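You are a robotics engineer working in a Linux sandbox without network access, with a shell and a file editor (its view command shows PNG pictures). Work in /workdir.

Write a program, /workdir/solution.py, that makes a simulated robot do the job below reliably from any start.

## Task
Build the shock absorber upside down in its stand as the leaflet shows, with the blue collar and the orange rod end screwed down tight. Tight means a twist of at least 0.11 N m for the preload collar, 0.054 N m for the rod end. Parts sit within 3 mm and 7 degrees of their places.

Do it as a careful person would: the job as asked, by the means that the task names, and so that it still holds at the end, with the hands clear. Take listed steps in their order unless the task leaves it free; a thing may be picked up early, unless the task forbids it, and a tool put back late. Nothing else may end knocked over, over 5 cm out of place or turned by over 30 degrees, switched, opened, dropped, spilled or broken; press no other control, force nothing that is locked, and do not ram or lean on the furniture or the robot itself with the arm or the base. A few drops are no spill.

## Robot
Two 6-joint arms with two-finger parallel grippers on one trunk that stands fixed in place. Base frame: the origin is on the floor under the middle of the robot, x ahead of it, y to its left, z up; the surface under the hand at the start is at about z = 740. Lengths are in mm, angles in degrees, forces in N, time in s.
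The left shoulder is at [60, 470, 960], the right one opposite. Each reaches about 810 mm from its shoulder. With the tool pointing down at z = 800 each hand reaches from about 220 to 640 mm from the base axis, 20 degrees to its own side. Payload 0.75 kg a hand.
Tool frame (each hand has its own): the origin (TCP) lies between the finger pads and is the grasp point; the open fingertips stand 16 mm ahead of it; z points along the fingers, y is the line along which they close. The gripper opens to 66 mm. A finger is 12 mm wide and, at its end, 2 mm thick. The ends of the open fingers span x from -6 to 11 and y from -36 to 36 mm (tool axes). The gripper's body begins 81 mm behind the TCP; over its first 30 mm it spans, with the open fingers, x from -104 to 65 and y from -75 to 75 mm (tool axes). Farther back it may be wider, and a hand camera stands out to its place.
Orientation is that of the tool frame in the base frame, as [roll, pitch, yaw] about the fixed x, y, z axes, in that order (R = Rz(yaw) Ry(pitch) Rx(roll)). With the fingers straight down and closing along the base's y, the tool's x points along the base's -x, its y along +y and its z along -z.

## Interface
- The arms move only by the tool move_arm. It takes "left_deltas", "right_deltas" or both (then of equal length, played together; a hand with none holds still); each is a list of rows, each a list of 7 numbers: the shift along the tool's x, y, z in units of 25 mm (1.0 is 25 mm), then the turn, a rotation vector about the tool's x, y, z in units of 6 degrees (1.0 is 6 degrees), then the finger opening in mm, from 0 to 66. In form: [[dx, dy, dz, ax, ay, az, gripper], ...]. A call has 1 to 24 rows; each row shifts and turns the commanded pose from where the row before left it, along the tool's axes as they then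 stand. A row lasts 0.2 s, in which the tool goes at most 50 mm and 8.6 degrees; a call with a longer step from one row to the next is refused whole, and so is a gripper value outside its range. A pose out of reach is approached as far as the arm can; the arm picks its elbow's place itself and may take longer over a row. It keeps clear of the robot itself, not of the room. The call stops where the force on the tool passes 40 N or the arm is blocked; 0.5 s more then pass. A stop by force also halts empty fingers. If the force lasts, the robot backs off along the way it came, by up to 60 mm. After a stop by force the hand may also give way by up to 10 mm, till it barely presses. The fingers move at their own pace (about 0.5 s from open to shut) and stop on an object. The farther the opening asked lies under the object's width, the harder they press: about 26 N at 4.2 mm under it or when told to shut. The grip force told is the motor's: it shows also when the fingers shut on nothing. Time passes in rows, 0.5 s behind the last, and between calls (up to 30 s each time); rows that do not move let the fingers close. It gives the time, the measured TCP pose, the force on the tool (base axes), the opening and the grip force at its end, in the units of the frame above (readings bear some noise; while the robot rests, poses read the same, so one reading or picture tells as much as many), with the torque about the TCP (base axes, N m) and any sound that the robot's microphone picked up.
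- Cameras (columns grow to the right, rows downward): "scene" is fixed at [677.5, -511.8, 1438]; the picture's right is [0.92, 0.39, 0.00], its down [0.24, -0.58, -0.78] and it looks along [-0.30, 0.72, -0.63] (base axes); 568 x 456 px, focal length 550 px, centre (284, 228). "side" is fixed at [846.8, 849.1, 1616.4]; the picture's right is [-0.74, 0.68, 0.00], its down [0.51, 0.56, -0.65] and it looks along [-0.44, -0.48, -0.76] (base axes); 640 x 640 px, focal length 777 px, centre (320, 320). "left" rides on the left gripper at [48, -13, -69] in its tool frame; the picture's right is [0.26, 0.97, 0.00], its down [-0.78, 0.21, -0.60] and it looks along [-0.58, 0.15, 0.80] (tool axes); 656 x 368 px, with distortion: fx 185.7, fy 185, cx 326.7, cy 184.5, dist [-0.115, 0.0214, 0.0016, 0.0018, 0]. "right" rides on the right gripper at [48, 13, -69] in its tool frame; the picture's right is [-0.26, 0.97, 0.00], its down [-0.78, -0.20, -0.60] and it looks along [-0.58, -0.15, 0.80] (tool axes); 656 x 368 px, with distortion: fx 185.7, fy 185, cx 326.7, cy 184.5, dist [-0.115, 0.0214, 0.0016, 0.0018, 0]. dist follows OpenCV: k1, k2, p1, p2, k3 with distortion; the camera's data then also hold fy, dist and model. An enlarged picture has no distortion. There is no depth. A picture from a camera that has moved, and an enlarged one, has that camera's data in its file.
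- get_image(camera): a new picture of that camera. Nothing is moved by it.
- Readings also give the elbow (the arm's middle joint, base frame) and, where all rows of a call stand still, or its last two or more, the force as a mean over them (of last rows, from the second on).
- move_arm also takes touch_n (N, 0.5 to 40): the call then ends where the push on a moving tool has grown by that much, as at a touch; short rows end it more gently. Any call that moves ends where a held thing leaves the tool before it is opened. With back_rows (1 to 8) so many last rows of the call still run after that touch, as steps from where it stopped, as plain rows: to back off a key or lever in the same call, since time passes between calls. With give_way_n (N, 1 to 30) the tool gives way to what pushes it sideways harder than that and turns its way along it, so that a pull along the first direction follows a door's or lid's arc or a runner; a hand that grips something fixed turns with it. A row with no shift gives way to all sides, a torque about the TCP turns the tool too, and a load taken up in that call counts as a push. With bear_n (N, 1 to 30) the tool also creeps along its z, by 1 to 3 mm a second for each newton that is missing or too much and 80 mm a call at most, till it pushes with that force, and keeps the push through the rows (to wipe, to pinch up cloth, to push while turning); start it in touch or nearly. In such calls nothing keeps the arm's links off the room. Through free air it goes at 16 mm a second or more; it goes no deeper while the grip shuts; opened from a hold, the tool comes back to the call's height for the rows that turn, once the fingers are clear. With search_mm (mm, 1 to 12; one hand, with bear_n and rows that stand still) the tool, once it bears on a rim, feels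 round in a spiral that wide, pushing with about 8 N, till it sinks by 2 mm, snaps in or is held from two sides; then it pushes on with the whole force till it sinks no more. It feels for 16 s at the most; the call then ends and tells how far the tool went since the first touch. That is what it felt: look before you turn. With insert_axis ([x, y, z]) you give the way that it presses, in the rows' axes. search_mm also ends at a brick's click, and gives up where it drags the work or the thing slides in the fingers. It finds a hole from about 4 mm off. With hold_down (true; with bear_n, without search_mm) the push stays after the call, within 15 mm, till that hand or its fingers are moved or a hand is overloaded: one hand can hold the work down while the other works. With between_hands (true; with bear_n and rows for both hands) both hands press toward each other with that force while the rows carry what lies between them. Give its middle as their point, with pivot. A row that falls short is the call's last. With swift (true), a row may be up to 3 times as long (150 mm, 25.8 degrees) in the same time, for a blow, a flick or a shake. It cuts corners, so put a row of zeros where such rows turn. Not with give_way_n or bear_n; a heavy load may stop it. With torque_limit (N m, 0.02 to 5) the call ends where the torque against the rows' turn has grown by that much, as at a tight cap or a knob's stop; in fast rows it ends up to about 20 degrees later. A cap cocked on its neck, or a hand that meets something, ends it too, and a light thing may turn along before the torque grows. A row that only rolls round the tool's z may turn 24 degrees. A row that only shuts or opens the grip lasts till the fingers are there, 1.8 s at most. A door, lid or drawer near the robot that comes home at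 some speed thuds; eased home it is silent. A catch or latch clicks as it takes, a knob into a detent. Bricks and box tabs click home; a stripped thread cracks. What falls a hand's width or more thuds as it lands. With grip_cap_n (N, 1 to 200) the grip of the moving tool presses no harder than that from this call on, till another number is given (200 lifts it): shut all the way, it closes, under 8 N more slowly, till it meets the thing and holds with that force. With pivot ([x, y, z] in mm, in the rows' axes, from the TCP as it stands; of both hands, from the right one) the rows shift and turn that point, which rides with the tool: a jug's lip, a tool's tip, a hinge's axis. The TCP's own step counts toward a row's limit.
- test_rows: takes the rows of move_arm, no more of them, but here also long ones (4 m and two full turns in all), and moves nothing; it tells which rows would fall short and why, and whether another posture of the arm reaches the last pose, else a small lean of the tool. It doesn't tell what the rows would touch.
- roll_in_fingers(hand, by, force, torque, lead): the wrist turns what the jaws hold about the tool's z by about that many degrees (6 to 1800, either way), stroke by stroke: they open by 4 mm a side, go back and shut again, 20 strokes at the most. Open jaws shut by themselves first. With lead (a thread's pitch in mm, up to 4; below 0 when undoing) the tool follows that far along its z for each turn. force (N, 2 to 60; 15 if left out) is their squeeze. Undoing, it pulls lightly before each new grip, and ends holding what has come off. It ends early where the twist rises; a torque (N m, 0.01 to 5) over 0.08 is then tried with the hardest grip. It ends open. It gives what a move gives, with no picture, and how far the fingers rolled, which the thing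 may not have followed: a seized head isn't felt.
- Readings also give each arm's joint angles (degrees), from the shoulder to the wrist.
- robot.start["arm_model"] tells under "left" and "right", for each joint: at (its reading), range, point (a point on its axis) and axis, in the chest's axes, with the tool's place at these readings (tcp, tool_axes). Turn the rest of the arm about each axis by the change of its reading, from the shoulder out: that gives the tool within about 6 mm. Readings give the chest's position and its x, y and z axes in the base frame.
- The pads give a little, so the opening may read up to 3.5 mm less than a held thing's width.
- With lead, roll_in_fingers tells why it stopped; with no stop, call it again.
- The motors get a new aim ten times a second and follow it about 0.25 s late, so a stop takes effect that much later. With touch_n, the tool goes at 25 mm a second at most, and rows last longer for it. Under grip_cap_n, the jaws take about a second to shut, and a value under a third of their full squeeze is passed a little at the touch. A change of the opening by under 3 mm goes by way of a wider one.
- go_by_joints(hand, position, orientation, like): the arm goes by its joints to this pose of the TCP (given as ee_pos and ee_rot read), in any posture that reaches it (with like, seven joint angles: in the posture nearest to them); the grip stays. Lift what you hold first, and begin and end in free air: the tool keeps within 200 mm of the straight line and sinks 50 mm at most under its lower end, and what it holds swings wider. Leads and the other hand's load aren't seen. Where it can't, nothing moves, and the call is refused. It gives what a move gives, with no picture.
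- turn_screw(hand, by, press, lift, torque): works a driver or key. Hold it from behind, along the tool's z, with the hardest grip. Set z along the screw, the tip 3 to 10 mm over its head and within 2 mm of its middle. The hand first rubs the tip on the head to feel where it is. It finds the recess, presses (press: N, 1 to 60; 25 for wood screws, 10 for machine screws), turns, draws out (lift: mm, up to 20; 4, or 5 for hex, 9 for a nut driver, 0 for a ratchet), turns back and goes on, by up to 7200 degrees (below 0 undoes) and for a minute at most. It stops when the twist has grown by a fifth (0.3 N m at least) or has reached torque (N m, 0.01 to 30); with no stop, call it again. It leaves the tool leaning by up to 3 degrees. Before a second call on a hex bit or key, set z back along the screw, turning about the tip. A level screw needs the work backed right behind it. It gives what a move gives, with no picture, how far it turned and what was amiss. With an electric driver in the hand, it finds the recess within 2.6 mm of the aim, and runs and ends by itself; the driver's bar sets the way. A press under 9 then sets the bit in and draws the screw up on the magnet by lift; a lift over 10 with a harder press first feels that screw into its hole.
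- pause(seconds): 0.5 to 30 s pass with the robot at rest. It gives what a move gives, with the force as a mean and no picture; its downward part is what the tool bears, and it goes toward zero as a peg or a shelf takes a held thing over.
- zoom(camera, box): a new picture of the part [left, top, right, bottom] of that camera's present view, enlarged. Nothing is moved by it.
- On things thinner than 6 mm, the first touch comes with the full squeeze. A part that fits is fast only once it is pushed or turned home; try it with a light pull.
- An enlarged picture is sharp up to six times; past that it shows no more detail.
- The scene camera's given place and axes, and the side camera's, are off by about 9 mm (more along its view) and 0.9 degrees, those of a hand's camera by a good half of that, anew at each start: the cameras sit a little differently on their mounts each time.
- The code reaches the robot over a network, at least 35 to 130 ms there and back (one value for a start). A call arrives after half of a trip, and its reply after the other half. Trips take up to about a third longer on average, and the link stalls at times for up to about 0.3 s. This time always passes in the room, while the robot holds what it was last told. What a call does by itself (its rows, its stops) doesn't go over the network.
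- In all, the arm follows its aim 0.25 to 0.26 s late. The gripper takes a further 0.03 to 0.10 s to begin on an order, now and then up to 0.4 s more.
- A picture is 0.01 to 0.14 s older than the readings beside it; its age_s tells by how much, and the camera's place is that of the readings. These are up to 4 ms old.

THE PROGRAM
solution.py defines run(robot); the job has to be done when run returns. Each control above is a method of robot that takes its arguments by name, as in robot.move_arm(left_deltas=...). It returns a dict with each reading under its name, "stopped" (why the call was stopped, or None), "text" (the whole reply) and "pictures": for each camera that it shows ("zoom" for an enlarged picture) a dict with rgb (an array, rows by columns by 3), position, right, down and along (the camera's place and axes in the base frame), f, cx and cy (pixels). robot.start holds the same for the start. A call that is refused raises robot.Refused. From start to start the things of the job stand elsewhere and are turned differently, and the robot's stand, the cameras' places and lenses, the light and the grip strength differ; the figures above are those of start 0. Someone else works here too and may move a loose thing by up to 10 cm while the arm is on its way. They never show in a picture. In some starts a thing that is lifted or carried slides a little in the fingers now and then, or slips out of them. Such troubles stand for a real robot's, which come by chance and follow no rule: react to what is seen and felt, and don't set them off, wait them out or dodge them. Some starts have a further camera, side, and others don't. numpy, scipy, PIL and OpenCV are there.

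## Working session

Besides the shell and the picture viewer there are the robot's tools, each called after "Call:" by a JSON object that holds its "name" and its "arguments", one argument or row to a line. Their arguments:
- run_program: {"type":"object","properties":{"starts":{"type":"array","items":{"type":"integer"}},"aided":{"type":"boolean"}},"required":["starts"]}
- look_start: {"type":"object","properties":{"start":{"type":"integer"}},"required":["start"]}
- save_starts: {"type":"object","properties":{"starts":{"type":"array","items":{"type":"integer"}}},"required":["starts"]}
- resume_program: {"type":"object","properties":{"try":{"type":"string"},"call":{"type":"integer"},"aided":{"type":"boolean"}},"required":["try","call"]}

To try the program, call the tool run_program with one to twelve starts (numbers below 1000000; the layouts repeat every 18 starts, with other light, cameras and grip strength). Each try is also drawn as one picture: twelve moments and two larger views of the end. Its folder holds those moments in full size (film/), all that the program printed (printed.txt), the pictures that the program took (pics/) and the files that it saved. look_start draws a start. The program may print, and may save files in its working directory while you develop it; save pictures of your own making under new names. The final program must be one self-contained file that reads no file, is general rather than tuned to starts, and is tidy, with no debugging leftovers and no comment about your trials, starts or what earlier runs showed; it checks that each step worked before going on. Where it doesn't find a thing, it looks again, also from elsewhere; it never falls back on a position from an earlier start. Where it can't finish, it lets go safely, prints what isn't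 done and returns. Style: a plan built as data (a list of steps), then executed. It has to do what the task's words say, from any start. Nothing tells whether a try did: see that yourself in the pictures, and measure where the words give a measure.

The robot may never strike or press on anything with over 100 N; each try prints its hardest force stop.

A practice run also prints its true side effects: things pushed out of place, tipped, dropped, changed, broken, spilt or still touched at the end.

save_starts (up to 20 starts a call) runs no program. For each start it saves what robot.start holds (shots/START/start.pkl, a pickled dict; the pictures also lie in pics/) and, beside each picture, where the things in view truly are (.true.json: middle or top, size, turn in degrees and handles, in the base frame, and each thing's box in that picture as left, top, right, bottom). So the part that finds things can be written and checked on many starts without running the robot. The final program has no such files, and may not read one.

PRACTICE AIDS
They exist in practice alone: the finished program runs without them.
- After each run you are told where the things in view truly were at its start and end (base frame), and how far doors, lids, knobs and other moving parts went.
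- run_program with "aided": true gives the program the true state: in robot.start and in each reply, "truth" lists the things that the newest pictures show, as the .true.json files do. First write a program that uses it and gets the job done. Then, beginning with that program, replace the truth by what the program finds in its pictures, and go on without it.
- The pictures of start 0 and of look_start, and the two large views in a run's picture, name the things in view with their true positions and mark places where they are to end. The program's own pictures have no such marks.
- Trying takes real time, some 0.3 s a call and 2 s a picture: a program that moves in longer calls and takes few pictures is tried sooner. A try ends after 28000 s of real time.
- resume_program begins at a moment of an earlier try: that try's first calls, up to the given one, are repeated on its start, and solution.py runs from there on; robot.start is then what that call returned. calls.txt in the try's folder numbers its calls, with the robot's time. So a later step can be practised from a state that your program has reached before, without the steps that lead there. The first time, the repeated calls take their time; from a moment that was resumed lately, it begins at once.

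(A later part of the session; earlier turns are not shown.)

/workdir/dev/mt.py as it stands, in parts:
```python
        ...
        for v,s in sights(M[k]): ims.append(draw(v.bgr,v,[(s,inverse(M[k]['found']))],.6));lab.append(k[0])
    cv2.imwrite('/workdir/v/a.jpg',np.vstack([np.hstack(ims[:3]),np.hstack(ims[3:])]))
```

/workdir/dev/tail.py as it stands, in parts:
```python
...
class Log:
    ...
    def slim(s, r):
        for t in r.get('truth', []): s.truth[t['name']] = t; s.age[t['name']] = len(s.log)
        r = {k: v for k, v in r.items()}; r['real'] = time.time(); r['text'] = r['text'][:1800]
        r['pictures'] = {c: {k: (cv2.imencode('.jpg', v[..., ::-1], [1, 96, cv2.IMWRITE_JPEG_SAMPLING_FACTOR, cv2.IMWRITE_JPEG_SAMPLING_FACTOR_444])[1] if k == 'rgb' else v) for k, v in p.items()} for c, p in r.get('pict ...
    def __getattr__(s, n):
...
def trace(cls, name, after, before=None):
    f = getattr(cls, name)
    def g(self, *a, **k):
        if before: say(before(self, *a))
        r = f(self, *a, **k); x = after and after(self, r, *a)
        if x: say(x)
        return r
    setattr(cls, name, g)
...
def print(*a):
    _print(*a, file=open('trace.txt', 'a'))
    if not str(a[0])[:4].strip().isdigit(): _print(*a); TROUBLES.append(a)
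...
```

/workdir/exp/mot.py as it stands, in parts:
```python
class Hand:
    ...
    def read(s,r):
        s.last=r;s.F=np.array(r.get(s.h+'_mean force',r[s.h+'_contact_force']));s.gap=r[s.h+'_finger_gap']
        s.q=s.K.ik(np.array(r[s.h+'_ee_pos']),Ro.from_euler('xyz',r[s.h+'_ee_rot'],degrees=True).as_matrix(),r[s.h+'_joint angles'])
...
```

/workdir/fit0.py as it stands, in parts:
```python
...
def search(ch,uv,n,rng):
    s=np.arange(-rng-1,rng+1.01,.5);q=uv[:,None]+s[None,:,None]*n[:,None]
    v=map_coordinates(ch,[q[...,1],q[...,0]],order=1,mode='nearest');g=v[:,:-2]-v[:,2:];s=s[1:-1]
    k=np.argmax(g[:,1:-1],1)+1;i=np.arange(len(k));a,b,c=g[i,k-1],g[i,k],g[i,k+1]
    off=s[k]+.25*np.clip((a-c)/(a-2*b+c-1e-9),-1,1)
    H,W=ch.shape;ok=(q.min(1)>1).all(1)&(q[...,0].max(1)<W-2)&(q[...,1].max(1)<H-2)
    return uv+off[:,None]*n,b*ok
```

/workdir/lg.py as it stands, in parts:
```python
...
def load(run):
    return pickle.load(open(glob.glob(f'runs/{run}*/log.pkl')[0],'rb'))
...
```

```bash
cd /workdir/dev; export OMP_NUM_THREADS=1 OPENBLAS_NUM_THREADS=1; cat > gaps.py <<'E'
import glob,re,sys
for d in sorted(glob.glob('/workdir/runs/0[23][0-9]_start*')):
    if d.split('/')[-1][:3] not in ('028','029','030','033') and d.split('/')[-1][:3] not in sys.argv: continue
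    try: tr=open(d+'/trace.txt').read().split('\n')
    except: continue
    out=[];kind=None;g=[];n=0
    for i,l in enumerate(tr):
        m=re.search(r'grasp (.*) [\d.]+ (left|right) direct=(\w+) lean (\d+)',l)
        if m: kind=m.groups();g=[]
        m=re.search(r'grip (\w+) 0 -> ([\d.]+)',l)
        if m and kind: g.append(m.group(2));n=0
        if 'in hand' in l and kind and g:
            n+=1
            if n==2:
                s=tr[i-1];m=re.search(r'see .* ([\d.]+) \[.*t([\d.]+) \| .* t(\d+)',s)
                out.append(f"{kind[0].split()[-1]}:{kind[1][0]}{kind[3]}:{'>'.join(g)}"+(f"(m{m.group(1)} t{float(m.group(2)):.0f}/{m.group(3)})" if m and (abs(float(m.group(2))-float(m.group(3)))>4) else ''));kind=None
    print(d.split('/')[-1],*out)
E
python gaps.py
```

```text
028_start108 body:l5:18.7 collar:l10:30.8 stop:r0:12.9 stop:l0:12.5 spring:l0:25.0 seat:l10:28.1 end:r0:7.0 end:l0:7.0
028_start110 body:l15:18.6 collar:r30:30.1
028_start111 body:l20:18.5 body:l90:18.5 body:r85:18.5 body:r85:18.5 body:r90:18.5 body:r90:18.9 body:r90:18.5 body:r60:18.5
028_start112 body:l25:18.7 collar:l20:30.7 stop:r0:12.7 stop:l5:12.2 spring:l5:24.4 seat:l0:26.8 end:r5:6.8 end:l0:7.0(m0.39 t16/4) end:l0:6.8
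028_start113 body:l25:18.6 collar:r0:31.0 collar:l0:30.7 stop:l5:12.7 spring:l10:24.5 seat:l0:27.9 end:l0:6.8
028_start114 body:l5:18.4 collar:l10:30.4 stop:l5:12.8 spring:l20:24.0 seat:l5:26.8 end:r20:6.8 end:l0:6.8
028_start116 body:l20:18.9 collar:r0:30.3 collar:l10:30.2 stop:r55:12.3 stop:l0:13.0(m0.87 t0/180) spring:l10:24.3 seat:r0:27.9(m0.62 t15/0) seat:l0:27.9 end:r0:7.0 end:l0:7.0
028_start118 body:l0:18.6 collar:l10:30.4 stop:r10:12.5 stop:l0:12.2 spring:l5:24.7 seat:l0:27.7 end:l0:6.8
028_start119 body:r30:18.8 collar:r0:30.8 collar:l10:30.8 stop:l15:12.4 spring:r50:24.0 spring:l0:24.4(m0.80 t1/179) seat:l10:28.0 end:r0:7.2 end:l0:7.2
028_start121 body:r25:18.8 collar:l20:30.9 stop:r0:12.3 stop:l10:12.8 spring:l20:24.1 seat:r5:27.6 seat:l15:26.8(m0.83 t9/1) end:l0:7.0
028_start122 body:r10:18.6 collar:r5:30.8 collar:l10:30.8 stop:l5:12.4 spring:r0:24.6 spring:l5:24.4 seat:l5:27.6 end:l15:6.8 end:l0:6.8
028_start123 body:r30:18.6 collar:l10:30.7 stop:l15:12.2 spring:l20:24.5 seat:l20:26.7 end:l0:6.8
029_start105 body:r30:18.5 collar:l10:30.7 stop:l15:12.2 spring:l20:24.8 seat:r0:27.1 seat:l0:26.7 end:r95:6.9 end:l50:6.9 end:l0:6.9
029_start106 body:l15:18.4 collar:r0:30.4 collar:l10:30.4 stop:l10:12.0 spring:r5:24.8 spring:l0:24.0 seat:r0:27.2 seat:l0:28.0 end:r35:6.8 end:l0:6.8
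029_start107 body:l10:18.7 body:l0:18.7 body:l0:18.7 body:l0:18.7
029_start108 body:l5:18.7 collar:l10:30.8 stop:r5:12.9 stop:l0:12.5 spring:l0:25.0 seat:l10:28.1 end:r5:7.0 end:l0:7.0
029_start109 body:r50:17.8(m0.56 t105/92) body:r105:18.5 body:l50:18.5 body:l5:18.5 collar:l10:30.0 stop:l5:12.2 spring:r55:24.1 spring:l15:24.8 seat:r5:27.7 seat:l10:27.7 end:r0:6.9 end:l0:6.9
029_start110 body:l20:18.6 collar:r25:30.7 collar:l10:30.7 stop:r10:12.2 stop:l0:12.6 spring:l5:24.6 seat:r5:27.5 seat:l0:27.7 end:r5:6.7 end:l0:6.7
029_start111 body:l20:18.5 collar:r10:30.3 collar:l10:30.0 stop:l15:12.6 spring:l5:24.4 seat:r5:27.8 seat:l0:26.6 end:r10:6.7 end:l0:6.7
029_start115 body:l60:18.6 body:l0:18.6 collar:l10:30.5 stop:r15:12.2 stop:l0:12.4 spring:l0:24.3 seat:l20:27.8 end:l0:7.0
029_start117 body:l55:18.6 body:l5:18.6 collar:r15:30.0 collar:l20:30.9 stop:l20:12.6 spring:l15:24.6 seat:r5:26.7 seat:l10:27.6 end:r10:6.9 end:l0:6.9
029_start120 body:l100:18.5 body:l50:18.5 body:l0:18.5 body:l0:18.5 body:l0:18.5 collar:l10:30.4 stop:l0:12.2 spring:l5:24.5 seat:l20:26.9
029_start122 body:r10:18.6 collar:r5:30.8 collar:l10:30.8 stop:l0:12.2 spring:r0:24.6 spring:l0:24.6 seat:l10:27.6 end:l15:6.8 end:l0:6.8
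029_start96 body:l5:18.7 collar:l10:30.8 stop:r45:12.1 stop:l0:12.5 spring:l20:24.6 seat:l5:26.9 end:r40:6.6(m0.84 t82/77) end:l0:6.6
030_start124 body:l15:18.5 collar:r0:30.0 collar:l10:30.0 stop:l10:12.5 spring:r5:24.4 spring:l0:24.8 seat:r0:27.4 seat:l0:27.4 end:r0:6.9 end:l0:6.9
030_start125 body:l5:18.5 collar:l5:30.3 stop:l10:12.6 spring:r5:24.1 spring:l0:24.1 seat:l0:26.6 end:l0:6.7
030_start126 body:l5:18.6 collar:l10:30.7 stop:r0:12.1 stop:l5:12.4 spring:l0:24.2 seat:l5:27.6 end:r0:6.8 end:l0:6.8
030_start127 body:l30:18.8 collar:l10:30.5 stop:l0:12.3 spring:l55:24.2 spring:l15:24.6 seat:r5:26.9 seat:l10:27.9 end:r0:7.0 end:l0:7.0
030_start128 body:l20:18.7 collar:r25:31.0 collar:l15:30.4 stop:r10:12.8 stop:l5:13.0 spring:l5:24.6 seat:r5:26.8 seat:l0:27.9 end:r5:6.8 end:l0:6.8
030_start129 body:l20:18.6 body:r50:18.6 body:l0:18.6 collar:r5:30.7 collar:l10:30.8 stop:l15:12.8 spring:l5:24.1 seat:r5:27.1 seat:l0:27.7 end:r5:6.8 end:l0:14.8
030_start130 body:l25:18.6 collar:l20:30.1 stop:r5:12.1 stop:l5:12.1 spring:l10:24.5 seat:l0:27.7 end:r0:6.8 end:l0:6.8
030_start131 body:l25:18.8 body:l105:18.6 body:l60:18.6 body:l0:18.6 collar:r0:30.5 collar:l10:30.2 stop:l5:12.5 spring:l10:24.6 seat:l5:27.9 end:l0:6.9
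030_start132 body:l5:18.6 collar:l10:30.4 stop:l5:12.8 spring:l20:24.4 seat:l0:27.8 end:r20:6.7 end:l0:6.7
030_start133 body:l10:18.5 collar:l10:30.1 stop:r15:12.6 stop:l0:12.6 spring:l0:24.1 seat:l20:27.6 end:l0:7.0
030_start134 body:l20:18.8 collar:r0:30.2 collar:l10:30.5 stop:r50:12.3 stop:l0:12.3(m0.88 t0/180) spring:l10:24.6 seat:r0:28.0 seat:l0:26.9 end:r0:7.0 end:l0:7.0
030_start137 body:r30:18.7 collar:r0:31.0 collar:l10:30.6 stop:l15:12.2 spring:r50:24.1 spring:l0:24.5(m0.80 t1/180) seat:l10:26.6 end:r0:6.8 end:l0:6.8
033_start139 body:r25:18.6 collar:l20:30.8 stop:r45:12.2 stop:l15:12.8(m0.95 t1/179) spring:l20:24.4 seat:r0:27.3(m0.80 t4/0) seat:l10:27.3 end:l0:6.8
033_start147 body:l20:18.8 collar:r10:31.2 collar:l10:30.8 stop:l15:12.8 spring:l5:24.8 seat:r5:28.0 seat:l0:27.2 end:r10:6.8 end:l0:7.2
033_start148 body:l25:18.5 collar:l15:30.7 stop:r5:12.5 stop:l0:12.2 spring:l5:24.8 seat:l0:27.7 end:r5:6.9 end:l0:6.9
033_start149 body:l25:18.6 collar:r0:30.7 collar:l10:30.7 stop:l10:12.2 spring:l10:24.6 seat:l5:27.8 end:l0:7.0
033_start151 body:l10:18.9 collar:l10:30.4 stop:r45:12.1 stop:l0:13.0 spring:l5:24.5 seat:l20:27.9 end:l0:7.1
033_start153 body:l25:18.8 collar:r15:30.7 collar:l10:30.8 stop:l20:13.2(m0.57 t8/15)
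033_start155 body:r30:18.5 collar:r5:30.5(m0.79 t1/179) collar:l10:30.8(m0.75 t0/180)
033_start157 body:r25:18.7 collar:l20:31.0 stop:r0:12.2 stop:l15:12.2 spring:l20:24.5 seat:r0:27.7 seat:l10:27.0 end:l0:6.8
033_start158 body:r10:18.9 collar:r5:30.1 collar:l20:30.7 stop:l0:13.1 spring:r0:25.0 spring:l5:24.6 seat:l10:27.5 end:r10:15.0 end:l0:7.0
033_start161 body:l5:18.6 collar:l5:30.7 stop:l10:12.7 spring:r5:24.2 spring:l5:24.2 seat:l5:27.0 end:l0:6.8
033_start162 body:l5:18.7 collar:l10:31.0 stop:r0:12.6 stop:l0:12.2 spring:l0:24.5 seat:l5:27.7 end:r5:6.8 end:l0:6.8
033_start163 body:l30:18.9 collar:l10:30.4 stop:l0:12.4 spring:r55:24.2 spring:l5:24.8 seat:r0:27.0 seat:l0:27.6 end:r0:7.1 end:l0:7.1
```

```bash
cd /workdir/dev; export OMP_NUM_THREADS=1 OPENBLAS_NUM_THREADS=1; cat > stalls.py <<'E'
import glob,re,sys
for d in sorted(glob.glob('/workdir/runs/0[23][0-9]_start*')):
    if d.split('/')[-1][:3] < '025': continue
    try: tr=open(d+'/trace.txt').read().split('\n')
    except: continue
    kind=None
    for i,l in enumerate(tr):
        m=re.search(r'  (insert|set_down) (.*)',l)
        if m: kind=m.groups()
        if kind and kind[0]=='insert' and 'lower to' in l and 'False' in l:
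            nxt=next((x for x in tr[i+1:i+14] if 'leave' in x or 'travel' in x or not x[:4].strip().isdigit()),'')
            print(d.split('/')[-1],kind[1],l[:30].split()[0],l.split()[3],l.split()[-2:], '->',nxt[5:40].strip())
E
python stalls.py
```

```text
025_start72 rod end 556 865.2 ['(-0.6,0.4,1.4|18)', '(2.5,-1.0,1.3|3)'] -> leave rod end rel -150.0 z 880.
025_start75 rod end 545 866.6 ['(0.2,-0.3,0.8|13)', '(1.9,2.9,1.0|2)'] -> leave rod end rel 120.0 z 880.0
025_start77 rod end 510 867.3 ['(-0.4,0.2,0.8|15)', '(1.6,3.0,1.3|3)'] -> leave rod end rel -30.0 z 880.0
025_start80 shock body 131 766.1 ['(-0.5,-0.4,1.0|16)', '(4.3,3.6,0.3|0)'] -> travel left [454. 225. 851.] er
025_start80 shock body 178 761.0 ['(-1.5,-1.6,4.7|14)', '(2.6,1.7,4.9|2)'] -> travel left [455. 224. 853.] er
025_start80 shock body 201 761.2 ['(0.8,1.7,4.2|5)', '(2.3,2.8,4.1|1)'] -> travel left [456. 225. 853.] er
025_start80 shock body 223 755.6 ['(-3.3,-2.7,4.7|10)', '(-2.2,-2.1,4.8|3)'] -> travel left [454. 226. 853.] er
025_start80 coil spring 568 789.5 ['(2.2,1.3,0.6|4)', '(3.5,2.5,0.7|3)'] -> travel left [459. 216. 945.] er
025_start80 coil spring 602 789.8 ['(-0.3,0.6,1.7|14)', '(4.1,3.0,1.8|2)'] -> leave coil spring rel 166.0 z 8
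025_start81 bump stop 351 828.0 ['(-0.1,0.8,1.6|6)', '(0.3,2.5,1.7|3)'] -> leave bump stop rel -1.0 z 834.
025_start81 spring seat 507 867.0 ['(-0.6,8.4,-10.0|-2)', '(-0.6,8.5,-10.0|0)'] -> travel left [519. 107. 907.] er
025_start81 rod end 709 867.3 ['(0.8,0.2,4.4|2)', '(0.0,-0.8,9.5|-2)'] -> travel left [519. 138. 916.] er
025_start83 spring seat 525 850.0 ['(0.4,3.7,0.8|5)', '(0.7,5.2,1.1|3)'] -> leave spring seat rel -175.0 z
025_start83 rod end 640 865.9 ['(-0.3,-0.6,1.4|13)', '(0.1,2.2,1.6|2)'] -> leave rod end rel -60.0 z 880.0
025_start86 rod end 691 866.6 ['(-0.4,-0.1,0.6|12)', '(2.2,1.2,1.0|3)'] -> leave rod end rel 77.0 z 880.0
027_start78 bump stop 319 864.3 ['(-1.0,-1.0,4.1|10)', '(0.9,0.7,4.3|1)'] -> travel left [413. 184. 905.] er
027_start85 bump stop 357 865.6 ['(-1.1,-0.8,4.1|9)', '(2.0,0.1,3.6|3)'] -> travel left [461.  58. 903.] er
027_start85 bump stop 387 865.5 ['(-1.8,-1.3,1.6|11)', '(1.7,0.7,1.0|1)'] -> travel left [454.  59. 904.] er
027_start85 bump stop 404 865.4 ['(3.0,2.1,4.4|-0)', '(3.1,2.1,4.4|2)'] -> travel left [454.  59. 903.] er
027_start85 bump stop 421 831.9 ['(1.1,0.3,30.5|7)', '(3.6,2.1,30.4|1)'] -> travel left [454.  59. 904.] er
027_start87 rod end 518 865.8 ['(3.4,2.1,9.0|-0)', '(3.3,2.0,9.0|3)'] -> travel left [434. 111. 909.] er
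027_start87 rod end 545 865.8 ['(1.6,0.9,10.6|4)', '(2.8,1.4,11.0|2)'] -> travel left [435. 111. 908.] er
027_start87 rod end 556 874.8 ['(-0.7,-0.9,2.7|8)', '(0.7,0.5,2.5|2)'] -> travel left [436. 112. 905.] er
027_start87 rod end 567 865.8 ['(3.3,2.2,12.9|-0)', '(3.3,2.2,12.9|1)'] -> travel left [436. 112. 905.] er
027_start87 rod end 579 874.9 ['(0.5,0.6,4.5|4)', '(1.9,1.4,4.9|1)'] -> travel left [437. 111. 905.] er
027_start87 rod end 590 865.9 ['(-1.1,-1.1,13.4|11)', '(1.3,0.2,13.8|3)'] -> travel left [437. 111. 905.] er
027_start87 rod end 611 865.9 ['(1.6,0.7,6.4|4)', '(2.6,2.0,6.8|3)'] -> travel left [437. 111. 903.] er
027_start87 rod end 625 865.7 ['(-1.4,-0.6,7.1|12)', '(1.0,0.6,7.4|4)'] -> travel left [334.  17. 787.] er
027_start87 rod end 692 865.9 ['(-1.2,-1.2,9.7|8)', '(1.5,0.2,9.7|1)'] -> travel left [437. 120. 900.] er
027_start87 rod end 718 865.9 ['(0.4,0.7,9.6|6)', '(1.7,1.5,9.9|3)'] -> travel left [375. 192. 784.] er
028_start108 shock body 119 761.2 ['(0.2,-0.3,6.0|0)', '(0.2,-0.3,5.9|2)'] -> travel left [374. 235. 851.] er
028_start111 shock body 109 776.4 ['(4.6,-0.2,11.6|12)', '(3.2,2.3,11.5|2)'] -> travel left [375.  86. 849.] er
028_start111 shock body 130 767.4 ['(-2.4,3.4,5.7|-0)', '(-3.1,3.6,5.3|1)'] -> travel left [375.  86. 849.] er
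028_start111 shock body 563 766.3 ['(1.2,0.9,2.6|8)', '(1.2,0.6,2.7|2)'] -> travel right [385.  82. 843.] e
028_start111 shock body 594 766.6 ['(0.6,0.9,2.5|8)', '(0.6,1.0,2.5|4)'] -> travel right [385.  82. 843.] e
028_start111 shock body 605 775.2 ['(0.5,-1.2,12.4|2)', '(1.2,-1.4,10.1|2)'] -> travel right [385.  82. 843.] e
028_start111 shock body 667 766.2 ['(1.6,2.3,2.7|7)', '(1.5,2.3,2.7|4)'] -> travel right [385.  82. 843.] e
028_start111 shock body 713 766.6 ['(0.4,-0.2,2.5|5)', '(0.4,-0.2,2.5|1)'] -> travel right [385.  82. 843.] e
028_start111 shock body 749 766.3 ['(2.3,0.4,3.4|8)', '(2.5,0.5,3.3|3)'] -> travel right [385.  82. 843.] e
028_start111 shock body 807 766.1 ['(-0.9,-1.8,3.7|3)', '(1.7,-2.5,3.7|3)'] -> travel right [385.  82. 842.] e
028_start111 shock body 836 766.4 ['(0.9,0.5,2.8|9)', '(1.0,0.5,2.8|4)'] -> travel right [385.  82. 843.] e
028_start111 shock body 895 766.3 ['(1.3,-9.4,3.4|4)', '(1.3,-9.4,3.4|3)'] -> travel right [385.  82. 843.] e
028_start111 shock body 931 766.5 ['(-0.4,0.0,2.6|3)', '(2.1,-0.3,2.7|3)'] -> travel right [385.  82. 843.] e
028_start111 shock body 972 766.3 ['(0.3,1.5,2.9|8)', '(0.4,1.5,2.9|3)'] -> travel right [385.  82. 842.] e
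028_start111 shock body 1023 766.2 ['(0.4,0.6,3.6|5)', '(0.7,0.8,3.7|3)'] -> travel right [385.  82. 843.] e
028_start111 shock body 1051 766.4 ['(1.2,0.4,4.0|5)', '(1.1,0.4,4.1|3)'] -> travel right [385.  83. 843.] e
028_start111 shock body 1090 766.3 ['(1.4,0.8,3.7|5)', '(1.6,0.8,3.7|3)'] -> travel right [385.  83. 843.] e
028_start111 shock body 1128 766.1 ['(0.8,-0.9,3.8|6)', '(0.8,-1.0,4.0|3)'] -> travel right [385.  83. 842.] e
028_start111 shock body 1160 766.2 ['(0.2,-0.5,4.4|4)', '(0.2,-0.5,4.4|4)'] -> travel right [385.  82. 843.] e
028_start111 shock body 1196 766.4 ['(-0.4,0.3,3.5|4)', '(1.9,-0.1,3.6|4)'] -> travel right [385.  82. 843.] e
028_start111 shock body 1225 766.4 ['(2.4,-0.1,3.7|5)', '(2.4,-0.1,3.7|3)'] -> travel right [385.  83. 843.] e
028_start111 shock body 1240 775.4 ['(1.4,-1.3,4.1|2)', '(0.9,-0.1,5.5|2)'] -> travel right [386.  80. 844.] e
028_start111 shock body 1279 766.4 ['(2.0,1.4,5.7|6)', '(2.1,1.4,5.7|3)'] -> travel right [386.  80. 844.] e
028_start111 shock body 1314 766.3 ['(1.6,-0.1,4.0|4)', '(1.6,-0.0,4.0|4)'] -> travel right [385.  80. 844.] e
028_start111 shock body 1351 766.3 ['(0.7,1.8,4.0|5)', '(0.7,1.9,4.0|4)'] -> travel right [386.  80. 844.] e
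028_start119 bump stop 396 865.7 ['(-0.4,-0.3,3.5|9)', '(-0.8,1.6,3.9|0)'] -> travel left [380. 103. 904.] er
029_start107 shock body 153 764.5 ['(0.5,-0.1,3.8|10)', '(-0.7,1.9,3.8|2)'] -> travel left [401. 193. 848.] er
029_start107 shock body 171 764.0 ['(0.9,-0.6,4.4|11)', '(-1.5,2.3,4.3|1)'] -> travel left [399. 199. 848.] er
029_start107 shock body 200 764.0 ['(-0.4,-0.9,4.3|9)', '(-1.0,0.6,4.4|1)'] -> travel left [401. 196. 846.] er
029_start107 shock body 221 763.9 ['(-0.4,-0.6,6.3|10)', '(-1.3,0.1,6.6|2)'] -> travel left [400. 196. 847.] er
029_start107 shock body 242 764.1 ['(-0.9,0.6,2.8|-1)', '(-1.0,1.4,3.1|2)'] -> travel left [399. 186. 850.] er
029_start107 shock body 260 764.0 ['(0.9,-1.7,3.1|12)', '(-2.1,1.5,3.8|1)'] -> travel left [399. 204. 849.] er
029_start107 shock body 292 759.4 ['(0.1,-1.0,5.4|14)', '(-0.9,-0.0,5.6|1)'] -> travel left [393. 179. 849.] er
029_start107 shock body 315 763.5 ['(0.4,-0.8,4.2|10)', '(-1.3,1.1,4.3|2)'] -> travel left [364. 174. 849.] er
029_start107 shock body 336 763.9 ['(0.3,0.0,2.7|10)', '(-3.8,0.1,2.7|1)'] -> travel left [388. 165. 848.] er
029_start107 shock body 357 764.6 ['(0.2,-0.4,3.1|11)', '(-1.9,1.9,3.1|0)'] -> travel left [373. 167. 850.] er
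029_start107 shock body 375 764.0 ['(-0.3,0.1,2.7|11)', '(-3.0,1.7,2.9|1)'] -> travel left [381. 163. 849.] er
029_start107 shock body 396 763.9 ['(0.2,-0.7,2.6|12)', '(-1.3,3.1,2.8|0)'] -> travel left [258. 114. 833.] er
029_start107 shock body 444 763.8 ['(-2.4,2.8,5.8|0)', '(-2.4,2.9,5.8|3)'] -> travel left [392. 169. 848.] er
029_start107 shock body 466 763.3 ['(-1.0,0.6,6.3|-0)', '(-0.9,0.7,6.4|1)'] -> travel left [398. 174. 848.] er
029_start107 shock body 481 763.3 ['(-1.9,2.9,6.1|-0)', '(-2.1,3.2,6.2|2)'] -> travel left [395. 172. 848.] er
029_start107 shock body 502 763.7 ['(0.5,-1.0,5.8|9)', '(-1.6,1.9,5.8|0)'] -> travel left [395. 172. 848.] er
029_start107 shock body 519 763.7 ['(-2.0,2.6,5.6|-0)', '(-2.5,3.1,5.6|1)'] -> travel left [387. 167. 848.] er
029_start107 shock body 532 763.7 ['(1.1,-3.6,7.2|10)', '(-0.9,-1.0,7.3|2)'] -> travel left [401. 178. 848.] er
029_start107 shock body 548 763.6 ['(-1.4,-2.3,7.5|10)', '(-1.5,1.2,7.6|1)'] -> travel left [376. 167. 848.] er
029_start107 shock body 565 763.7 ['(0.0,-0.5,7.1|11)', '(-1.0,2.4,7.3|1)'] -> travel left [404. 186. 848.] er
029_start107 shock body 591 763.7 ['(0.9,-0.7,10.0|10)', '(-0.6,1.4,10.0|3)'] -> travel left [365. 171. 848.] er
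029_start107 shock body 610 764.0 ['(0.3,-0.1,9.8|8)', '(-0.7,0.8,9.6|1)'] -> travel left [402. 195. 849.] er
029_start107 shock body 621 773.3 ['(-0.2,-0.8,1.6|8)', '(-0.4,-0.5,1.5|3)'] -> travel left [394. 210. 849.] er
029_start107 shock body 630 764.3 ['(0.7,0.2,10.6|8)', '(-0.3,1.0,10.7|2)'] -> travel left [394. 210. 849.] er
029_start107 shock body 652 763.9 ['(1.4,-1.0,10.4|12)', '(-0.6,1.4,10.3|0)'] -> travel left [267. 117. 833.] er
029_start107 shock body 720 764.1 ['(-1.7,1.6,2.6|0)', '(-1.9,1.9,2.7|0)'] -> travel left [392. 169. 849.] er
029_start107 shock body 738 763.4 ['(-0.2,0.1,3.3|10)', '(-2.3,1.9,3.4|2)'] -> travel left [397. 174. 848.] er
029_start107 shock body 754 763.2 ['(0.7,-0.5,3.7|11)', '(-2.2,1.3,3.6|1)'] -> travel left [394. 172. 848.] er
029_start107 shock body 773 763.6 ['(0.1,-0.6,3.1|10)', '(0.1,1.6,3.4|3)'] -> travel left [395. 172. 848.] er
029_start107 shock body 797 763.6 ['(0.1,-0.2,3.0|9)', '(-2.2,1.8,2.9|1)'] -> travel left [386. 167. 848.] er
029_start107 shock body 820 763.5 ['(-0.1,-0.8,3.0|13)', '(-1.6,3.3,3.0|2)'] -> travel left [402. 177. 848.] er
029_start107 shock body 833 763.4 ['(0.6,-1.4,3.1|12)', '(-1.0,0.8,3.3|2)'] -> travel left [375. 167. 848.] er
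029_start107 shock body 849 763.7 ['(0.8,-0.8,2.7|9)', '(-1.2,1.6,2.5|2)'] -> travel left [403. 187. 848.] er
029_start107 shock body 867 763.7 ['(0.3,0.1,6.3|11)', '(-2.0,3.4,6.4|3)'] -> travel left [365. 171. 848.] er
029_start107 shock body 894 763.6 ['(-0.3,-0.3,6.0|8)', '(-0.7,-0.0,5.9|2)'] -> travel left [401. 194. 848.] er
029_start107 shock body 913 764.3 ['(-0.8,2.2,8.8|-0)', '(-0.8,2.4,8.9|1)'] -> travel left [394. 210. 849.] er
029_start107 shock body 924 763.8 ['(0.5,-0.8,8.9|10)', '(-0.7,0.7,8.8|1)'] -> travel left [260. 137. 832.] er
029_start107 shock body 987 759.4 ['(0.7,-4.8,5.1|11)', '(0.4,-2.6,4.9|0)'] -> travel left [380. 163. 849.] er
029_start107 shock body 1016 758.8 ['(-1.9,-2.4,5.0|-0)', '(-1.9,-2.2,5.1|1)'] -> travel left [387. 165. 848.] er
029_start107 shock body 1041 758.5 ['(-2.4,0.4,4.2|-0)', '(-2.5,0.7,4.3|3)'] -> travel left [383. 165. 848.] er
029_start107 shock body 1063 758.6 ['(-0.8,-2.8,4.3|9)', '(-1.0,-2.6,4.2|3)'] -> travel left [383. 165. 848.] er
029_start117 bump stop 439 825.1 ['(-0.0,-0.1,1.9|6)', '(-0.1,0.7,1.8|3)'] -> leave bump stop rel 13.0 z 834.
029_start120 shock body 244 766.4 ['(-0.1,-0.5,3.4|9)', '(-0.3,-0.4,3.5|4)'] -> travel left [470. 167. 850.] er
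029_start120 shock body 264 766.2 ['(0.9,-1.3,3.3|10)', '(-0.4,-0.5,3.2|4)'] -> travel left [474. 173. 849.] er
029_start120 shock body 280 766.4 ['(1.6,-0.8,3.4|8)', '(-1.3,1.0,3.6|2)'] -> travel left [472. 170. 849.] er
029_start120 shock body 295 766.3 ['(0.5,-0.4,3.5|10)', '(-0.5,0.5,3.6|3)'] -> travel left [472. 170. 849.] er
029_start120 shock body 316 766.4 ['(0.9,-1.5,3.6|10)', '(-0.8,0.1,3.6|3)'] -> travel left [465. 163. 849.] er
029_start120 shock body 339 766.6 ['(-0.3,-0.8,2.7|12)', '(-1.6,0.7,3.1|2)'] -> travel left [475. 179. 849.] er
029_start120 shock body 358 766.5 ['(0.3,-0.3,2.9|10)', '(-1.6,0.3,2.9|4)'] -> travel left [456. 161. 849.] er
029_start120 shock body 373 766.3 ['(0.3,-0.5,3.8|10)', '(-0.8,0.6,4.0|2)'] -> travel left [476. 188. 849.] er
029_start120 shock body 396 761.5 ['(1.3,-0.7,6.1|12)', '(0.7,0.2,6.0|2)'] -> travel left [446. 161. 849.] er
029_start120 shock body 413 766.4 ['(-0.2,0.0,3.5|10)', '(-1.6,1.1,3.9|2)'] -> travel left [473. 197. 851.] er
029_start120 shock body 434 761.5 ['(-0.1,0.3,6.0|9)', '(-0.2,0.3,6.1|2)'] -> travel left [438. 165. 851.] er
029_start120 shock body 449 766.4 ['(0.1,-0.6,3.0|10)', '(-0.2,-0.2,3.1|3)'] -> travel left [316. 223. 832.] er
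029_start120 shock body 500 766.1 ['(0.9,-1.8,2.7|12)', '(-1.7,-0.7,3.0|0)'] -> travel left [453. 160. 849.] er
029_start120 shock body 516 766.5 ['(0.3,-0.7,2.2|13)', '(-1.1,2.2,2.3|2)'] -> travel left [460. 160. 851.] er
029_start120 shock body 530 766.1 ['(0.1,-0.1,3.5|10)', '(-1.5,1.4,3.5|1)'] -> travel left [457. 159. 849.] er
029_start120 shock body 555 766.2 ['(0.5,0.0,3.6|10)', '(-1.0,2.2,3.8|1)'] -> travel left [456. 159. 850.] er
029_start120 shock body 576 766.4 ['(-0.2,-0.4,1.8|12)', '(-2.0,1.3,2.2|2)'] -> travel left [447. 160. 851.] er
029_start120 shock body 600 766.0 ['(-0.1,0.4,1.8|4)', '(-0.5,1.6,1.9|1)'] -> travel left [466. 162. 849.] er
029_start120 shock body 614 766.1 ['(1.7,-2.2,3.3|10)', '(0.5,-1.0,3.4|2)'] -> travel left [468. 205. 849.] er
029_start120 shock body 631 761.1 ['(-0.2,0.1,5.7|10)', '(-0.5,0.3,5.9|1)'] -> travel left [473. 169. 849.] er
029_start120 shock body 654 766.3 ['(1.6,-0.6,3.4|8)', '(-3.2,0.6,3.8|1)'] -> travel left [475. 198. 848.] er
029_start120 shock body 676 766.4 ['(0.2,0.1,2.4|11)', '(-2.9,0.2,2.6|3)'] -> travel left [478. 178. 848.] er
029_start120 shock body 692 766.0 ['(-0.2,0.2,3.8|9)', '(-1.7,1.3,4.0|2)'] -> travel left [478. 188. 850.] er
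029_start120 shock body 705 765.9 ['(0.9,-0.8,3.7|13)', '(-3.2,2.7,4.2|0)'] -> travel left [318. 223. 837.] er
029_start120 shock body 756 765.7 ['(2.5,-2.0,3.6|12)', '(-1.9,0.8,3.5|4)'] -> travel left [475. 173. 868.] er
029_start120 shock body 775 765.7 ['(0.3,-0.7,3.5|10)', '(-2.5,1.5,3.4|3)'] -> travel left [478. 179. 867.] er
029_start120 shock body 791 765.8 ['(2.8,-1.2,3.7|4)', '(0.6,0.1,3.8|0)'] -> travel left [477. 175. 867.] er
029_start120 shock body 819 765.9 ['(0.8,-0.8,3.6|8)', '(-0.9,0.7,3.7|1)'] -> travel left [478. 175. 866.] er
029_start120 shock body 837 765.7 ['(0.5,-0.2,3.9|10)', '(-2.1,1.1,4.2|0)'] -> travel left [472. 166. 866.] er
029_start120 shock body 856 765.5 ['(-0.6,0.0,3.6|9)', '(-1.8,1.2,4.0|0)'] -> travel left [481. 185. 865.] er
029_start120 shock body 870 765.7 ['(1.0,-0.4,3.8|10)', '(-1.4,1.0,4.4|0)'] -> travel left [464. 159. 866.] er
029_start120 shock body 891 765.8 ['(-0.4,5.2,4.1|-0)', '(-0.4,5.5,4.0|1)'] -> travel left [478. 196. 866.] er
029_start120 shock body 910 765.8 ['(0.2,-0.5,2.4|9)', '(-2.8,-0.6,2.8|0)'] -> travel left [453. 156. 867.] er
029_start120 shock body 931 765.9 ['(0.3,1.4,3.4|12)', '(-1.5,4.2,3.7|3)'] -> travel left [472. 206. 867.] er
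033_start153 bump stop 394 832.5 ['(0.2,1.8,20.0|5)', '(-0.2,2.9,20.1|3)'] -> travel left [441.  84. 898.] er
033_start163 shock body 136 761.1 ['(-0.8,-0.8,5.4|9)', '(-1.4,-0.8,5.5|4)'] -> travel left [464.  76. 851.] er
033_start163 shock body 161 761.2 ['(-0.1,-0.0,6.3|7)', '(-0.4,0.1,6.5|3)'] -> travel left [462.  80. 851.] er
```

```bash
cd /workdir; grep -n "insert preload" -A48 runs/033_start155/trace.txt | cut -c1-300 | sed 's/^[0-9]*[-:]//' | head -90
```

```text
 252   insert preload collar
 254     travel left [380. 105. 905.] err [ 0.5 -2.6  1.2] q [-50. -42.  54.   2.  87.  14.]
 255       see preload collar 0.77 [379.  105.9 893.8] y71.5 t0.4 | err [ 5.  -2.1 -0.2] y-21 t179
 255       in hand [ 2.  -0.  11.8] axis [9.7 0.2] gap 30.2
 256       see stand 0.97 [368.4 127.7 754.6] y56.5 t0.0 | err [ 5.4 -2.3 -0.4] y-123 t0
 257       shaft tip off [  0.3  -0.  115. ] [368.6 127.9 812.1] y56.5 t0.0 | err [ 5.6 -3.1 -0.9] y-123 t0
 261       lower to 874.6 True (1.3,0.1,5.6|-1) (-0.6,1.5,0.2|2) (-0.5,-0.5,-2.1|1)
 262       see preload collar 0.76 [368.7 127.3 877. ] y71.0 t0.7 | err [ 4.7 -2.7  0. ] y-22 t179
 262       in hand [ 2.   0.  11.8] axis [9.5 0.2] gap 30.2
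 273       lower to 865.6 True (-0.4,-0.6,6.8|0) (0.3,1.0,6.9|-1) (-0.3,-0.2,6.9|0) (0.3,1.6,3.3|2) (0.2,0.2,1.3|1) (0.7,1.1,-1.5|2) (0.8,0.6,-2.1|2) (0.3,0.7,-3.5|0) (-0.6,-0.8,-3.9|0) (-0.6,-0.7,-4.1|0) (-0.5,-0.3,-4.3|1)
 282       lower to 789.4 True (1.6,1.9,61.4|2) (1.0,1.2,59.0|1) (0.4,1.6,50.4|2) (-0.3,-0.1,40.8|2) (-0.4,-0.4,32.1|2) (-0.6,0.1,21.7|2) (-0.8,0.4,12.2|1) (0.1,0.5,2.2|2) (0.5,1.1,-2.3|3)
 283       lower to 783.9 True (0.6,1.0,-1.2|2)
 284       see preload collar 0.64 [368.5 128.5 787.4] y70.7 t8.8 | err [ 4.5 -2.5 -0.6] y-21 t179
 284       see preload collar 0.64 [368.5 128.4 787.2] y70.7 t8.9 | err [ 4.5 -2.6 -0.8] y-21 t179
 284       in hand [ 1.4  0.2 11.6] axis [17.1  0.2] gap 30.2
 284     leave preload collar rel 102.0 z 788.0 stand -123.0
 288     travel left [378. 108. 921.] err [-1.   1.7  0. ] q [-49. -51.  67.   0.  75.  15.]
 289       see stand 0.82 [368.3 128.3 754.6] y56.4 t0.0 | err [ 5.3 -1.7 -0.4] y-123 t0
 290       see preload collar 0.68 [368.7 128.6 784.9] y56.4 t0.1 | err [ 5.7 -2.4 -0.1] y-21 t180
 290 STEP screw the preload collar tight  t=604 real=1294 cpu=157 slid=[-0.2  0.6  0. ]
 291     travel left [369. 129. 915.] err [ 0.  -1.9  2.6] q [-48. -55.  73.  -0.  72. -84.]
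 292       see stand 0.96 [368.2 127.9 754.8] y56.4 t0.0 | err [ 5.2 -2.1 -0.2] y-123 t0
 295       see stand 0.90 [367.6 128.1 754.7] y56.4 t0.0 | err [ 4.6 -1.9 -0.3] y-123 t0
 296       see preload collar 0.67 [367.8 128.6 784.1] y56.4 t0.4 | err [ 4.8 -2.4 -0.9] y-21 t180
 300       settle [-0.4  2.4 11.4] [-2.7  1.6 -2.2] [ 0.6 -2.2 -2.4] [ 1.   1.2 -1.6] [0.3 0.7 0.1] ang 0.2 F-4
 301       grip left 0 -> 30.8
 307     wind False 0 rel -136.0 z 785.0 stand -123.0 gap 30.8 -84:-0.02/1 25:0.01/2 135:0.06/4 156:0.01/4
 311       see stand 0.90 [367.7 128.2 754.8] y56.3 t0.0 | err [ 4.7 -1.8 -0.2] y-123 t0
 312       see preload collar 0.72 [368.1 127.8 784.7] y56.3 t1.3 | err [ 4.1 -2.2 -0.3] y99 t180
 312       settle [ 0.7  0.4 -0.3] ang 0.6 F0
 313       grip left 0 -> 30.8
 317     wind False 240 rel -12.0 z 785.0 stand -123.0 gap 30.8 -84:-0.05/-1 25:0.03/3 135:0.03/6 156:0.05/7
 321       see stand 0.91 [367.7 128.  754.8] y56.3 t0.0 | err [ 4.7 -2.  -0.2] y-123 t0
 322       see preload collar 0.69 [367.8 127.7 784.3] y56.3 t1.4 | err [ 4.8 -2.3 -0.7] y-137 t180
 322       settle [ 0.1  1.  -0.2] ang 0.5 F0
 323       grip left 0 -> 30.8
 328     wind False 480 rel 98.0 z 785.0 stand -124.0 gap 30.8 -93:-0.03/-2 15:0.05/8 125:0.06/9 157:0.08/8
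 332       see stand 0.94 [367.5 128.1 755.2] y56.2 t0.0 | err [ 4.5 -1.9  0.2] y-124 t0
 333       see preload collar 0.72 [367.6 127.7 784.7] y56.2 t1.3 | err [ 4.6 -2.3 -0.3] y-28 t180
 333       settle [ 0.1  0.3 -0.6] ang 0.7 F0
 334       grip left 0 -> 30.0
 338     wind False 730 rel -152.0 z 785.0 stand -124.0 gap 30.0 -93:-0.03/0 16:0.06/8 126:0.03/7 157:0.03/6
 342       see stand 0.91 [368.  128.  754.8] y56.3 t0.0 | err [ 5.  -2.  -0.2] y-124 t0
 343       see preload collar 0.74 [367.7 127.6 784.5] y56.3 t1.3 | err [ 4.7 -2.4 -0.5] y81 t180
 344       settle [ 1.1 -0.6 -0.7] [ 0.3 -1.  -0.6] ang 0.9 F-0
 345       grip left 0 -> 30.2
 353       see stand 0.83 [367.9 127.8 754.9] y56.2 t0.0 | err [ 4.9 -2.2 -0.1] y-124 t0
 357       see stand 0.93 [368.  127.8 754.9] y56.3 t0.0 | err [ 5.  -2.2 -0.1] y-124 t0
 359       see stand 0.93 [367.9 127.8 754.8] y56.3 t0.0 | err [ 4.9 -2.2 -0.2] y-124 t0
```

```bash
cd /workdir; grep -E "collar" runs/033_start155/trace.txt | awk '$1+0<253' | grep -v -E "see preload collar 0\.[0-4]" | cut -c1-200 | head -60; grep '!!' runs/033_start155/trace.txt | head -5; grep -v '^ *[0-9]' runs/033_start155/trace.txt | head
```

```text
  79     recognise preload collar True [ 508.3 -208.6  744.5] y-17.7 t0.0 | err [ 7.3 -3.6 -5.5] y99 t4
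 141 STEP put the preload collar on  t=287 real=736 cpu=80 slid=[-0.6  0.1  0. ]
 141     grasp preload collar 11.9 right direct=False lean 0 q [  30.  -31.   63.   -0.   58. -132.]
 147       see preload collar 0.87 [ 504.5 -209.1  746.1] y165.1 t9.4 | err [ 4.5 -3.1 -3.9] y99 t7
 147       see preload collar 0.77 [ 505.  -209.2  747.9] y-3.3 t7.9 | err [ 5.  -3.2 -2.1] y99 t7
 147       see preload collar 0.77 [ 505.  -209.2  747.9] y17.6 t171.4 | err [ 5.  -3.2 -2.1] y99 t7
 147     grasp preload collar 12.7 right direct=False lean 10 q [  31.  -30.   62.   -2.   61. -118.]
 150       see preload collar 0.72 [ 504.2 -209.   747.9] y-11.0 t6.9 | err [ 4.2 -3.  -2.1] y99 t7
 150       see preload collar 0.72 [ 504.1 -208.8  747.5] y-14.7 t8.4 | err [ 4.1 -2.8 -2.5] y99 t7
 150       see preload collar 0.74 [ 504.4 -209.   748. ] y-20.0 t174.0 | err [ 4.4 -3.  -2. ] y99 t7
 161       see preload collar 0.59 [ 504.8 -209.7  750.1] y-21.2 t0.6 | err [ 4.8 -3.7  0.1] y99 t7
 164       see preload collar 0.72 [ 502.5 -210.   748.1] y-14.4 t8.9 | err [ 3.5 -2.  -2.9] y99 t9
 164       see preload collar 0.74 [ 502.6 -210.1  748.3] y-14.3 t8.1 | err [ 3.6 -2.1 -2.7] y99 t9
put the preload collar on: the preload collar has slipped from the fingers
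 202     recognise preload collar True [ 532.8 -227.2  744.5] y-53.3 t0.0 | err [ 5.8 -3.2  0.5] y12 t180
 202     grasp preload collar 12.9 right direct=False lean 5 q [ 28. -31.  63.  -2.  53.  22.]
 204       see preload collar 0.85 [ 531.7 -227.   743.3] y125.8 t0.3 | err [ 4.7 -3.  -0.7] y12 t180
 204       see preload collar 0.84 [ 531.7 -226.9  743.2] y-0.3 t0.6 | err [ 4.7 -2.9 -0.8] y12 t180
 204       see preload collar 0.52 [ 529.8 -226.5  748.4] y-3.0 t3.1 | err [ 2.8 -2.5  4.4] y12 t180
 204       see preload collar 0.84 [ 531.7 -226.9  743.2] y8.5 t179.1 | err [ 4.7 -2.9 -0.8] y12 t180
 204     grasp preload collar 12.8 right direct=False lean 5 q [ 28. -31.  63.  -2.  53.  24.]
 207       see preload collar 0.80 [ 531.1 -227.2  743.9] y-143.0 t0.5 | err [ 4.1 -3.2 -0.1] y12 t180
 207       see preload collar 0.80 [ 531.1 -227.1  744. ] y6.9 t0.7 | err [ 4.1 -3.1 -0. ] y12 t180
 207       see preload collar 0.78 [ 530.9 -227.1  744.4] y7.7 t0.4 | err [ 3.9 -3.1  0.4] y12 t180
 207       see preload collar 0.80 [ 531.  -227.1  744.2] y17.3 t0.8 | err [ 4.  -3.1  0.2] y12 t180
 207       see preload collar 0.79 [ 531.  -227.1  744.2] y97.2 t0.7 | err [ 4.  -3.1  0.2] y12 t180
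 207       see preload collar 0.80 [ 531.  -227.1  744.2] y160.0 t0.6 | err [ 4.  -3.1  0.2] y12 t180
 207       see preload collar 0.79 [ 531.  -227.1  744.2] y-179.6 t0.3 | err [ 4.  -3.1  0.2] y12 t180
 207       see preload collar 0.79 [ 531.  -227.1  744.1] y-133.2 t0.3 | err [ 4.  -3.1  0.1] y12 t180
 207       see preload collar 0.80 [ 531.  -227.1  744.2] y-91.0 t0.7 | err [ 4.  -3.1  0.2] y12 t180
 207       see preload collar 0.79 [ 531.  -227.1  744.3] y-19.3 t0.9 | err [ 4.  -3.1  0.3] y12 t180
 207       see preload collar 0.81 [ 531.1 -227.1  744. ] y7.0 t179.3 | err [ 4.1 -3.1 -0. ] y12 t180
 213       see preload collar 0.82 [ 530.8 -226.7  744.1] y-111.0 t0.3 | err [ 3.8 -2.7  0.1] y12 t180
 215       see preload collar 0.77 [ 530.3 -226.4  744.3] y-145.3 t0.5 | err [ 4.3 -2.4 -0.7] y12 t180
 217       see preload collar 0.79 [ 529.1 -227.1  777.1] y-145.3 t0.6 | err [ 4.1 -3.1 -0.9] y12 t179
 217   set_down preload collar
 224     grasp preload collar 2.1 left direct=True lean 10 q [-57. -23.  48.  -9.  71. -54.]
 231       see preload collar 0.78 [323.3   3.2 743.3] y-11.0 t1.7 | err [ 4.3 -1.8 -0.7] y36 t180
 231       see preload collar 0.79 [323.2   3.2 743.3] y-8.0 t1.2 | err [ 4.2 -1.8 -0.7] y36 t180
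 231       see preload collar 0.78 [323.3   3.3 743.3] y-2.4 t177.6 | err [ 4.3 -1.7 -0.7] y36 t180
 231     grasp preload collar 2.2 left direct=True lean 10 q [-57. -23.  48.  -9.  70. -58.]
 234       see preload collar 0.73 [323.5   3.8 743.2] y131.2 t3.1 | err [ 4.5 -1.2 -0.8] y36 t180
 234       see preload collar 0.73 [323.5   3.8 743.2] y-3.9 t3.0 | err [ 4.5 -1.2 -0.8] y36 t180
 234       see preload collar 0.71 [323.2   3.6 744. ] y25.6 t0.4 | err [ 4.2 -1.4  0. ] y36 t180
 234       see preload collar 0.73 [323.2   3.7 744. ] y38.3 t1.1 | err [ 4.2 -1.3 -0. ] y36 t180
 234       see preload collar 0.71 [323.2   3.6 744.1] y97.2 t0.8 | err [ 4.2 -1.4  0.1] y36 t180
 234       see preload collar 0.70 [323.    3.5 744.5] y152.8 t2.0 | err [ 4.  -1.5  0.5] y36 t180
 234       see preload collar 0.69 [323.1   3.5 744.3] y168.1 t1.4 | err [ 4.1 -1.5  0.3] y36 t180
 234       see preload collar 0.72 [323.2   3.5 744.1] y-137.6 t1.2 | err [ 4.2 -1.5  0.1] y36 t180
 234       see preload collar 0.72 [323.2   3.6 744. ] y-115.1 t0.2 | err [ 4.2 -1.4 -0. ] y36 t180
 234       see preload collar 0.75 [323.5   3.9 743.2] y4.7 t177.0 | err [ 4.5 -1.1 -0.8] y36 t180
 245       see preload collar 0.76 [322.7   3.4 744.2] y-126.0 t0.4 | err [ 3.7 -1.6  0.2] y36 t180
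 250       see preload collar 0.75 [323.4   3.4 744.3] y139.8 t0.3 | err [ 4.4 -1.6 -0.7] y37 t180
 250       see preload collar 0.75 [323.4   3.4 744.3] y139.8 t0.4 | err [ 4.4 -1.6 -0.7] y37 t180
 252       see preload collar 0.75 [323.5   3.6 777.3] y139.9 t0.1 | err [ 4.5 -2.4 -0.7] y37 t180
 252   insert preload collar
screw the preload collar tight: the preload collar turns without getting tight
screw the preload collar tight: the preload collar turns without getting tight
screw the preload collar tight: the preload collar turns without getting tight
screw the preload collar tight: the preload collar turns without getting tight
put the preload collar on: the preload collar has slipped from the fingers
screw the preload collar tight: the preload collar turns without getting tight
screw the preload collar tight: the preload collar turns without getting tight
screw the preload collar tight: the preload collar turns without getting tight
screw the preload collar tight: the preload collar turns without getting tight
screw the preload collar tight: the preload collar turns without getting tight
screw the preload collar tight: the preload collar turns without getting tight
Not done: screw the preload collar tight; keep the stand within reach; put the bump stop on; put the coil spring on; put the spring seat on; put the rod end on; screw the rod end tight; look the finished shock over; take the hands clear
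```

```bash
cd /workdir/dev; export OMP_NUM_THREADS=1 OPENBLAS_NUM_THREADS=1; cat > raw.py <<'E'
import sys,pickle,cv2,numpy as np
ims=[]
for a in sys.argv[1:]:
    run,calls=a.split(':');L=pickle.load(open(f'/workdir/runs/{run}/log.pkl','rb'))
    for c in calls.split(','):
        p=list(L[int(c)][2]['pictures'].values())[0];im=cv2.imdecode(p['rgb'],1)
        s=500/max(im.shape[:2]);im=cv2.resize(im,None,fx=s,fy=s,interpolation=cv2.INTER_AREA);o=np.zeros((500,500,3),np.uint8);o[:im.shape[0],:im.shape[1]]=im
        cv2.putText(o,f'{run[-3:]}:{c}',(5,20),0,.6,(0,255,0),2);ims.append(o)
while len(ims)%3: ims.append(ims[0]*0)
cv2.imwrite('/workdir/v/a.jpg',np.vstack([np.hstack(ims[i:i+3]) for i in range(0,len(ims),3)]))
E
python raw.py 033_start155:147,150,164,207,234,255; awk '$1+0>=150 && $1+0<=170' ../runs/033_start155/trace.txt | grep -v "see " | cut -c1-300
```

```text
 152       settle [0.1 3.  9.3] [ 1.5 -2.3 -0.3] [ 0.5 -1.9 -1.1] ang 0.2 F2
 160       settle [-0.5  0.5  3.6] [-0.9 -1.  -2.1] [-0.5 -1.7 -2.3] [-0.7 -1.2 -1.6] [-1.2 -0.2  0.3] [0.2 0.4 1.4] [0.7 1.6 1.4] [ 0.1  0.5 -0.8] ang 0.3 F1
 162       settle [-0.4  1.2 -0.3] [-0.3 -0.6 -0.9] ang 0.1 F1
 163       grip right 0 -> 30.5
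 164       in hand [ 0.5 -0.3 12.7] axis [ 9.2 -0.1] gap 30.5
 164       trim right 1.2
```

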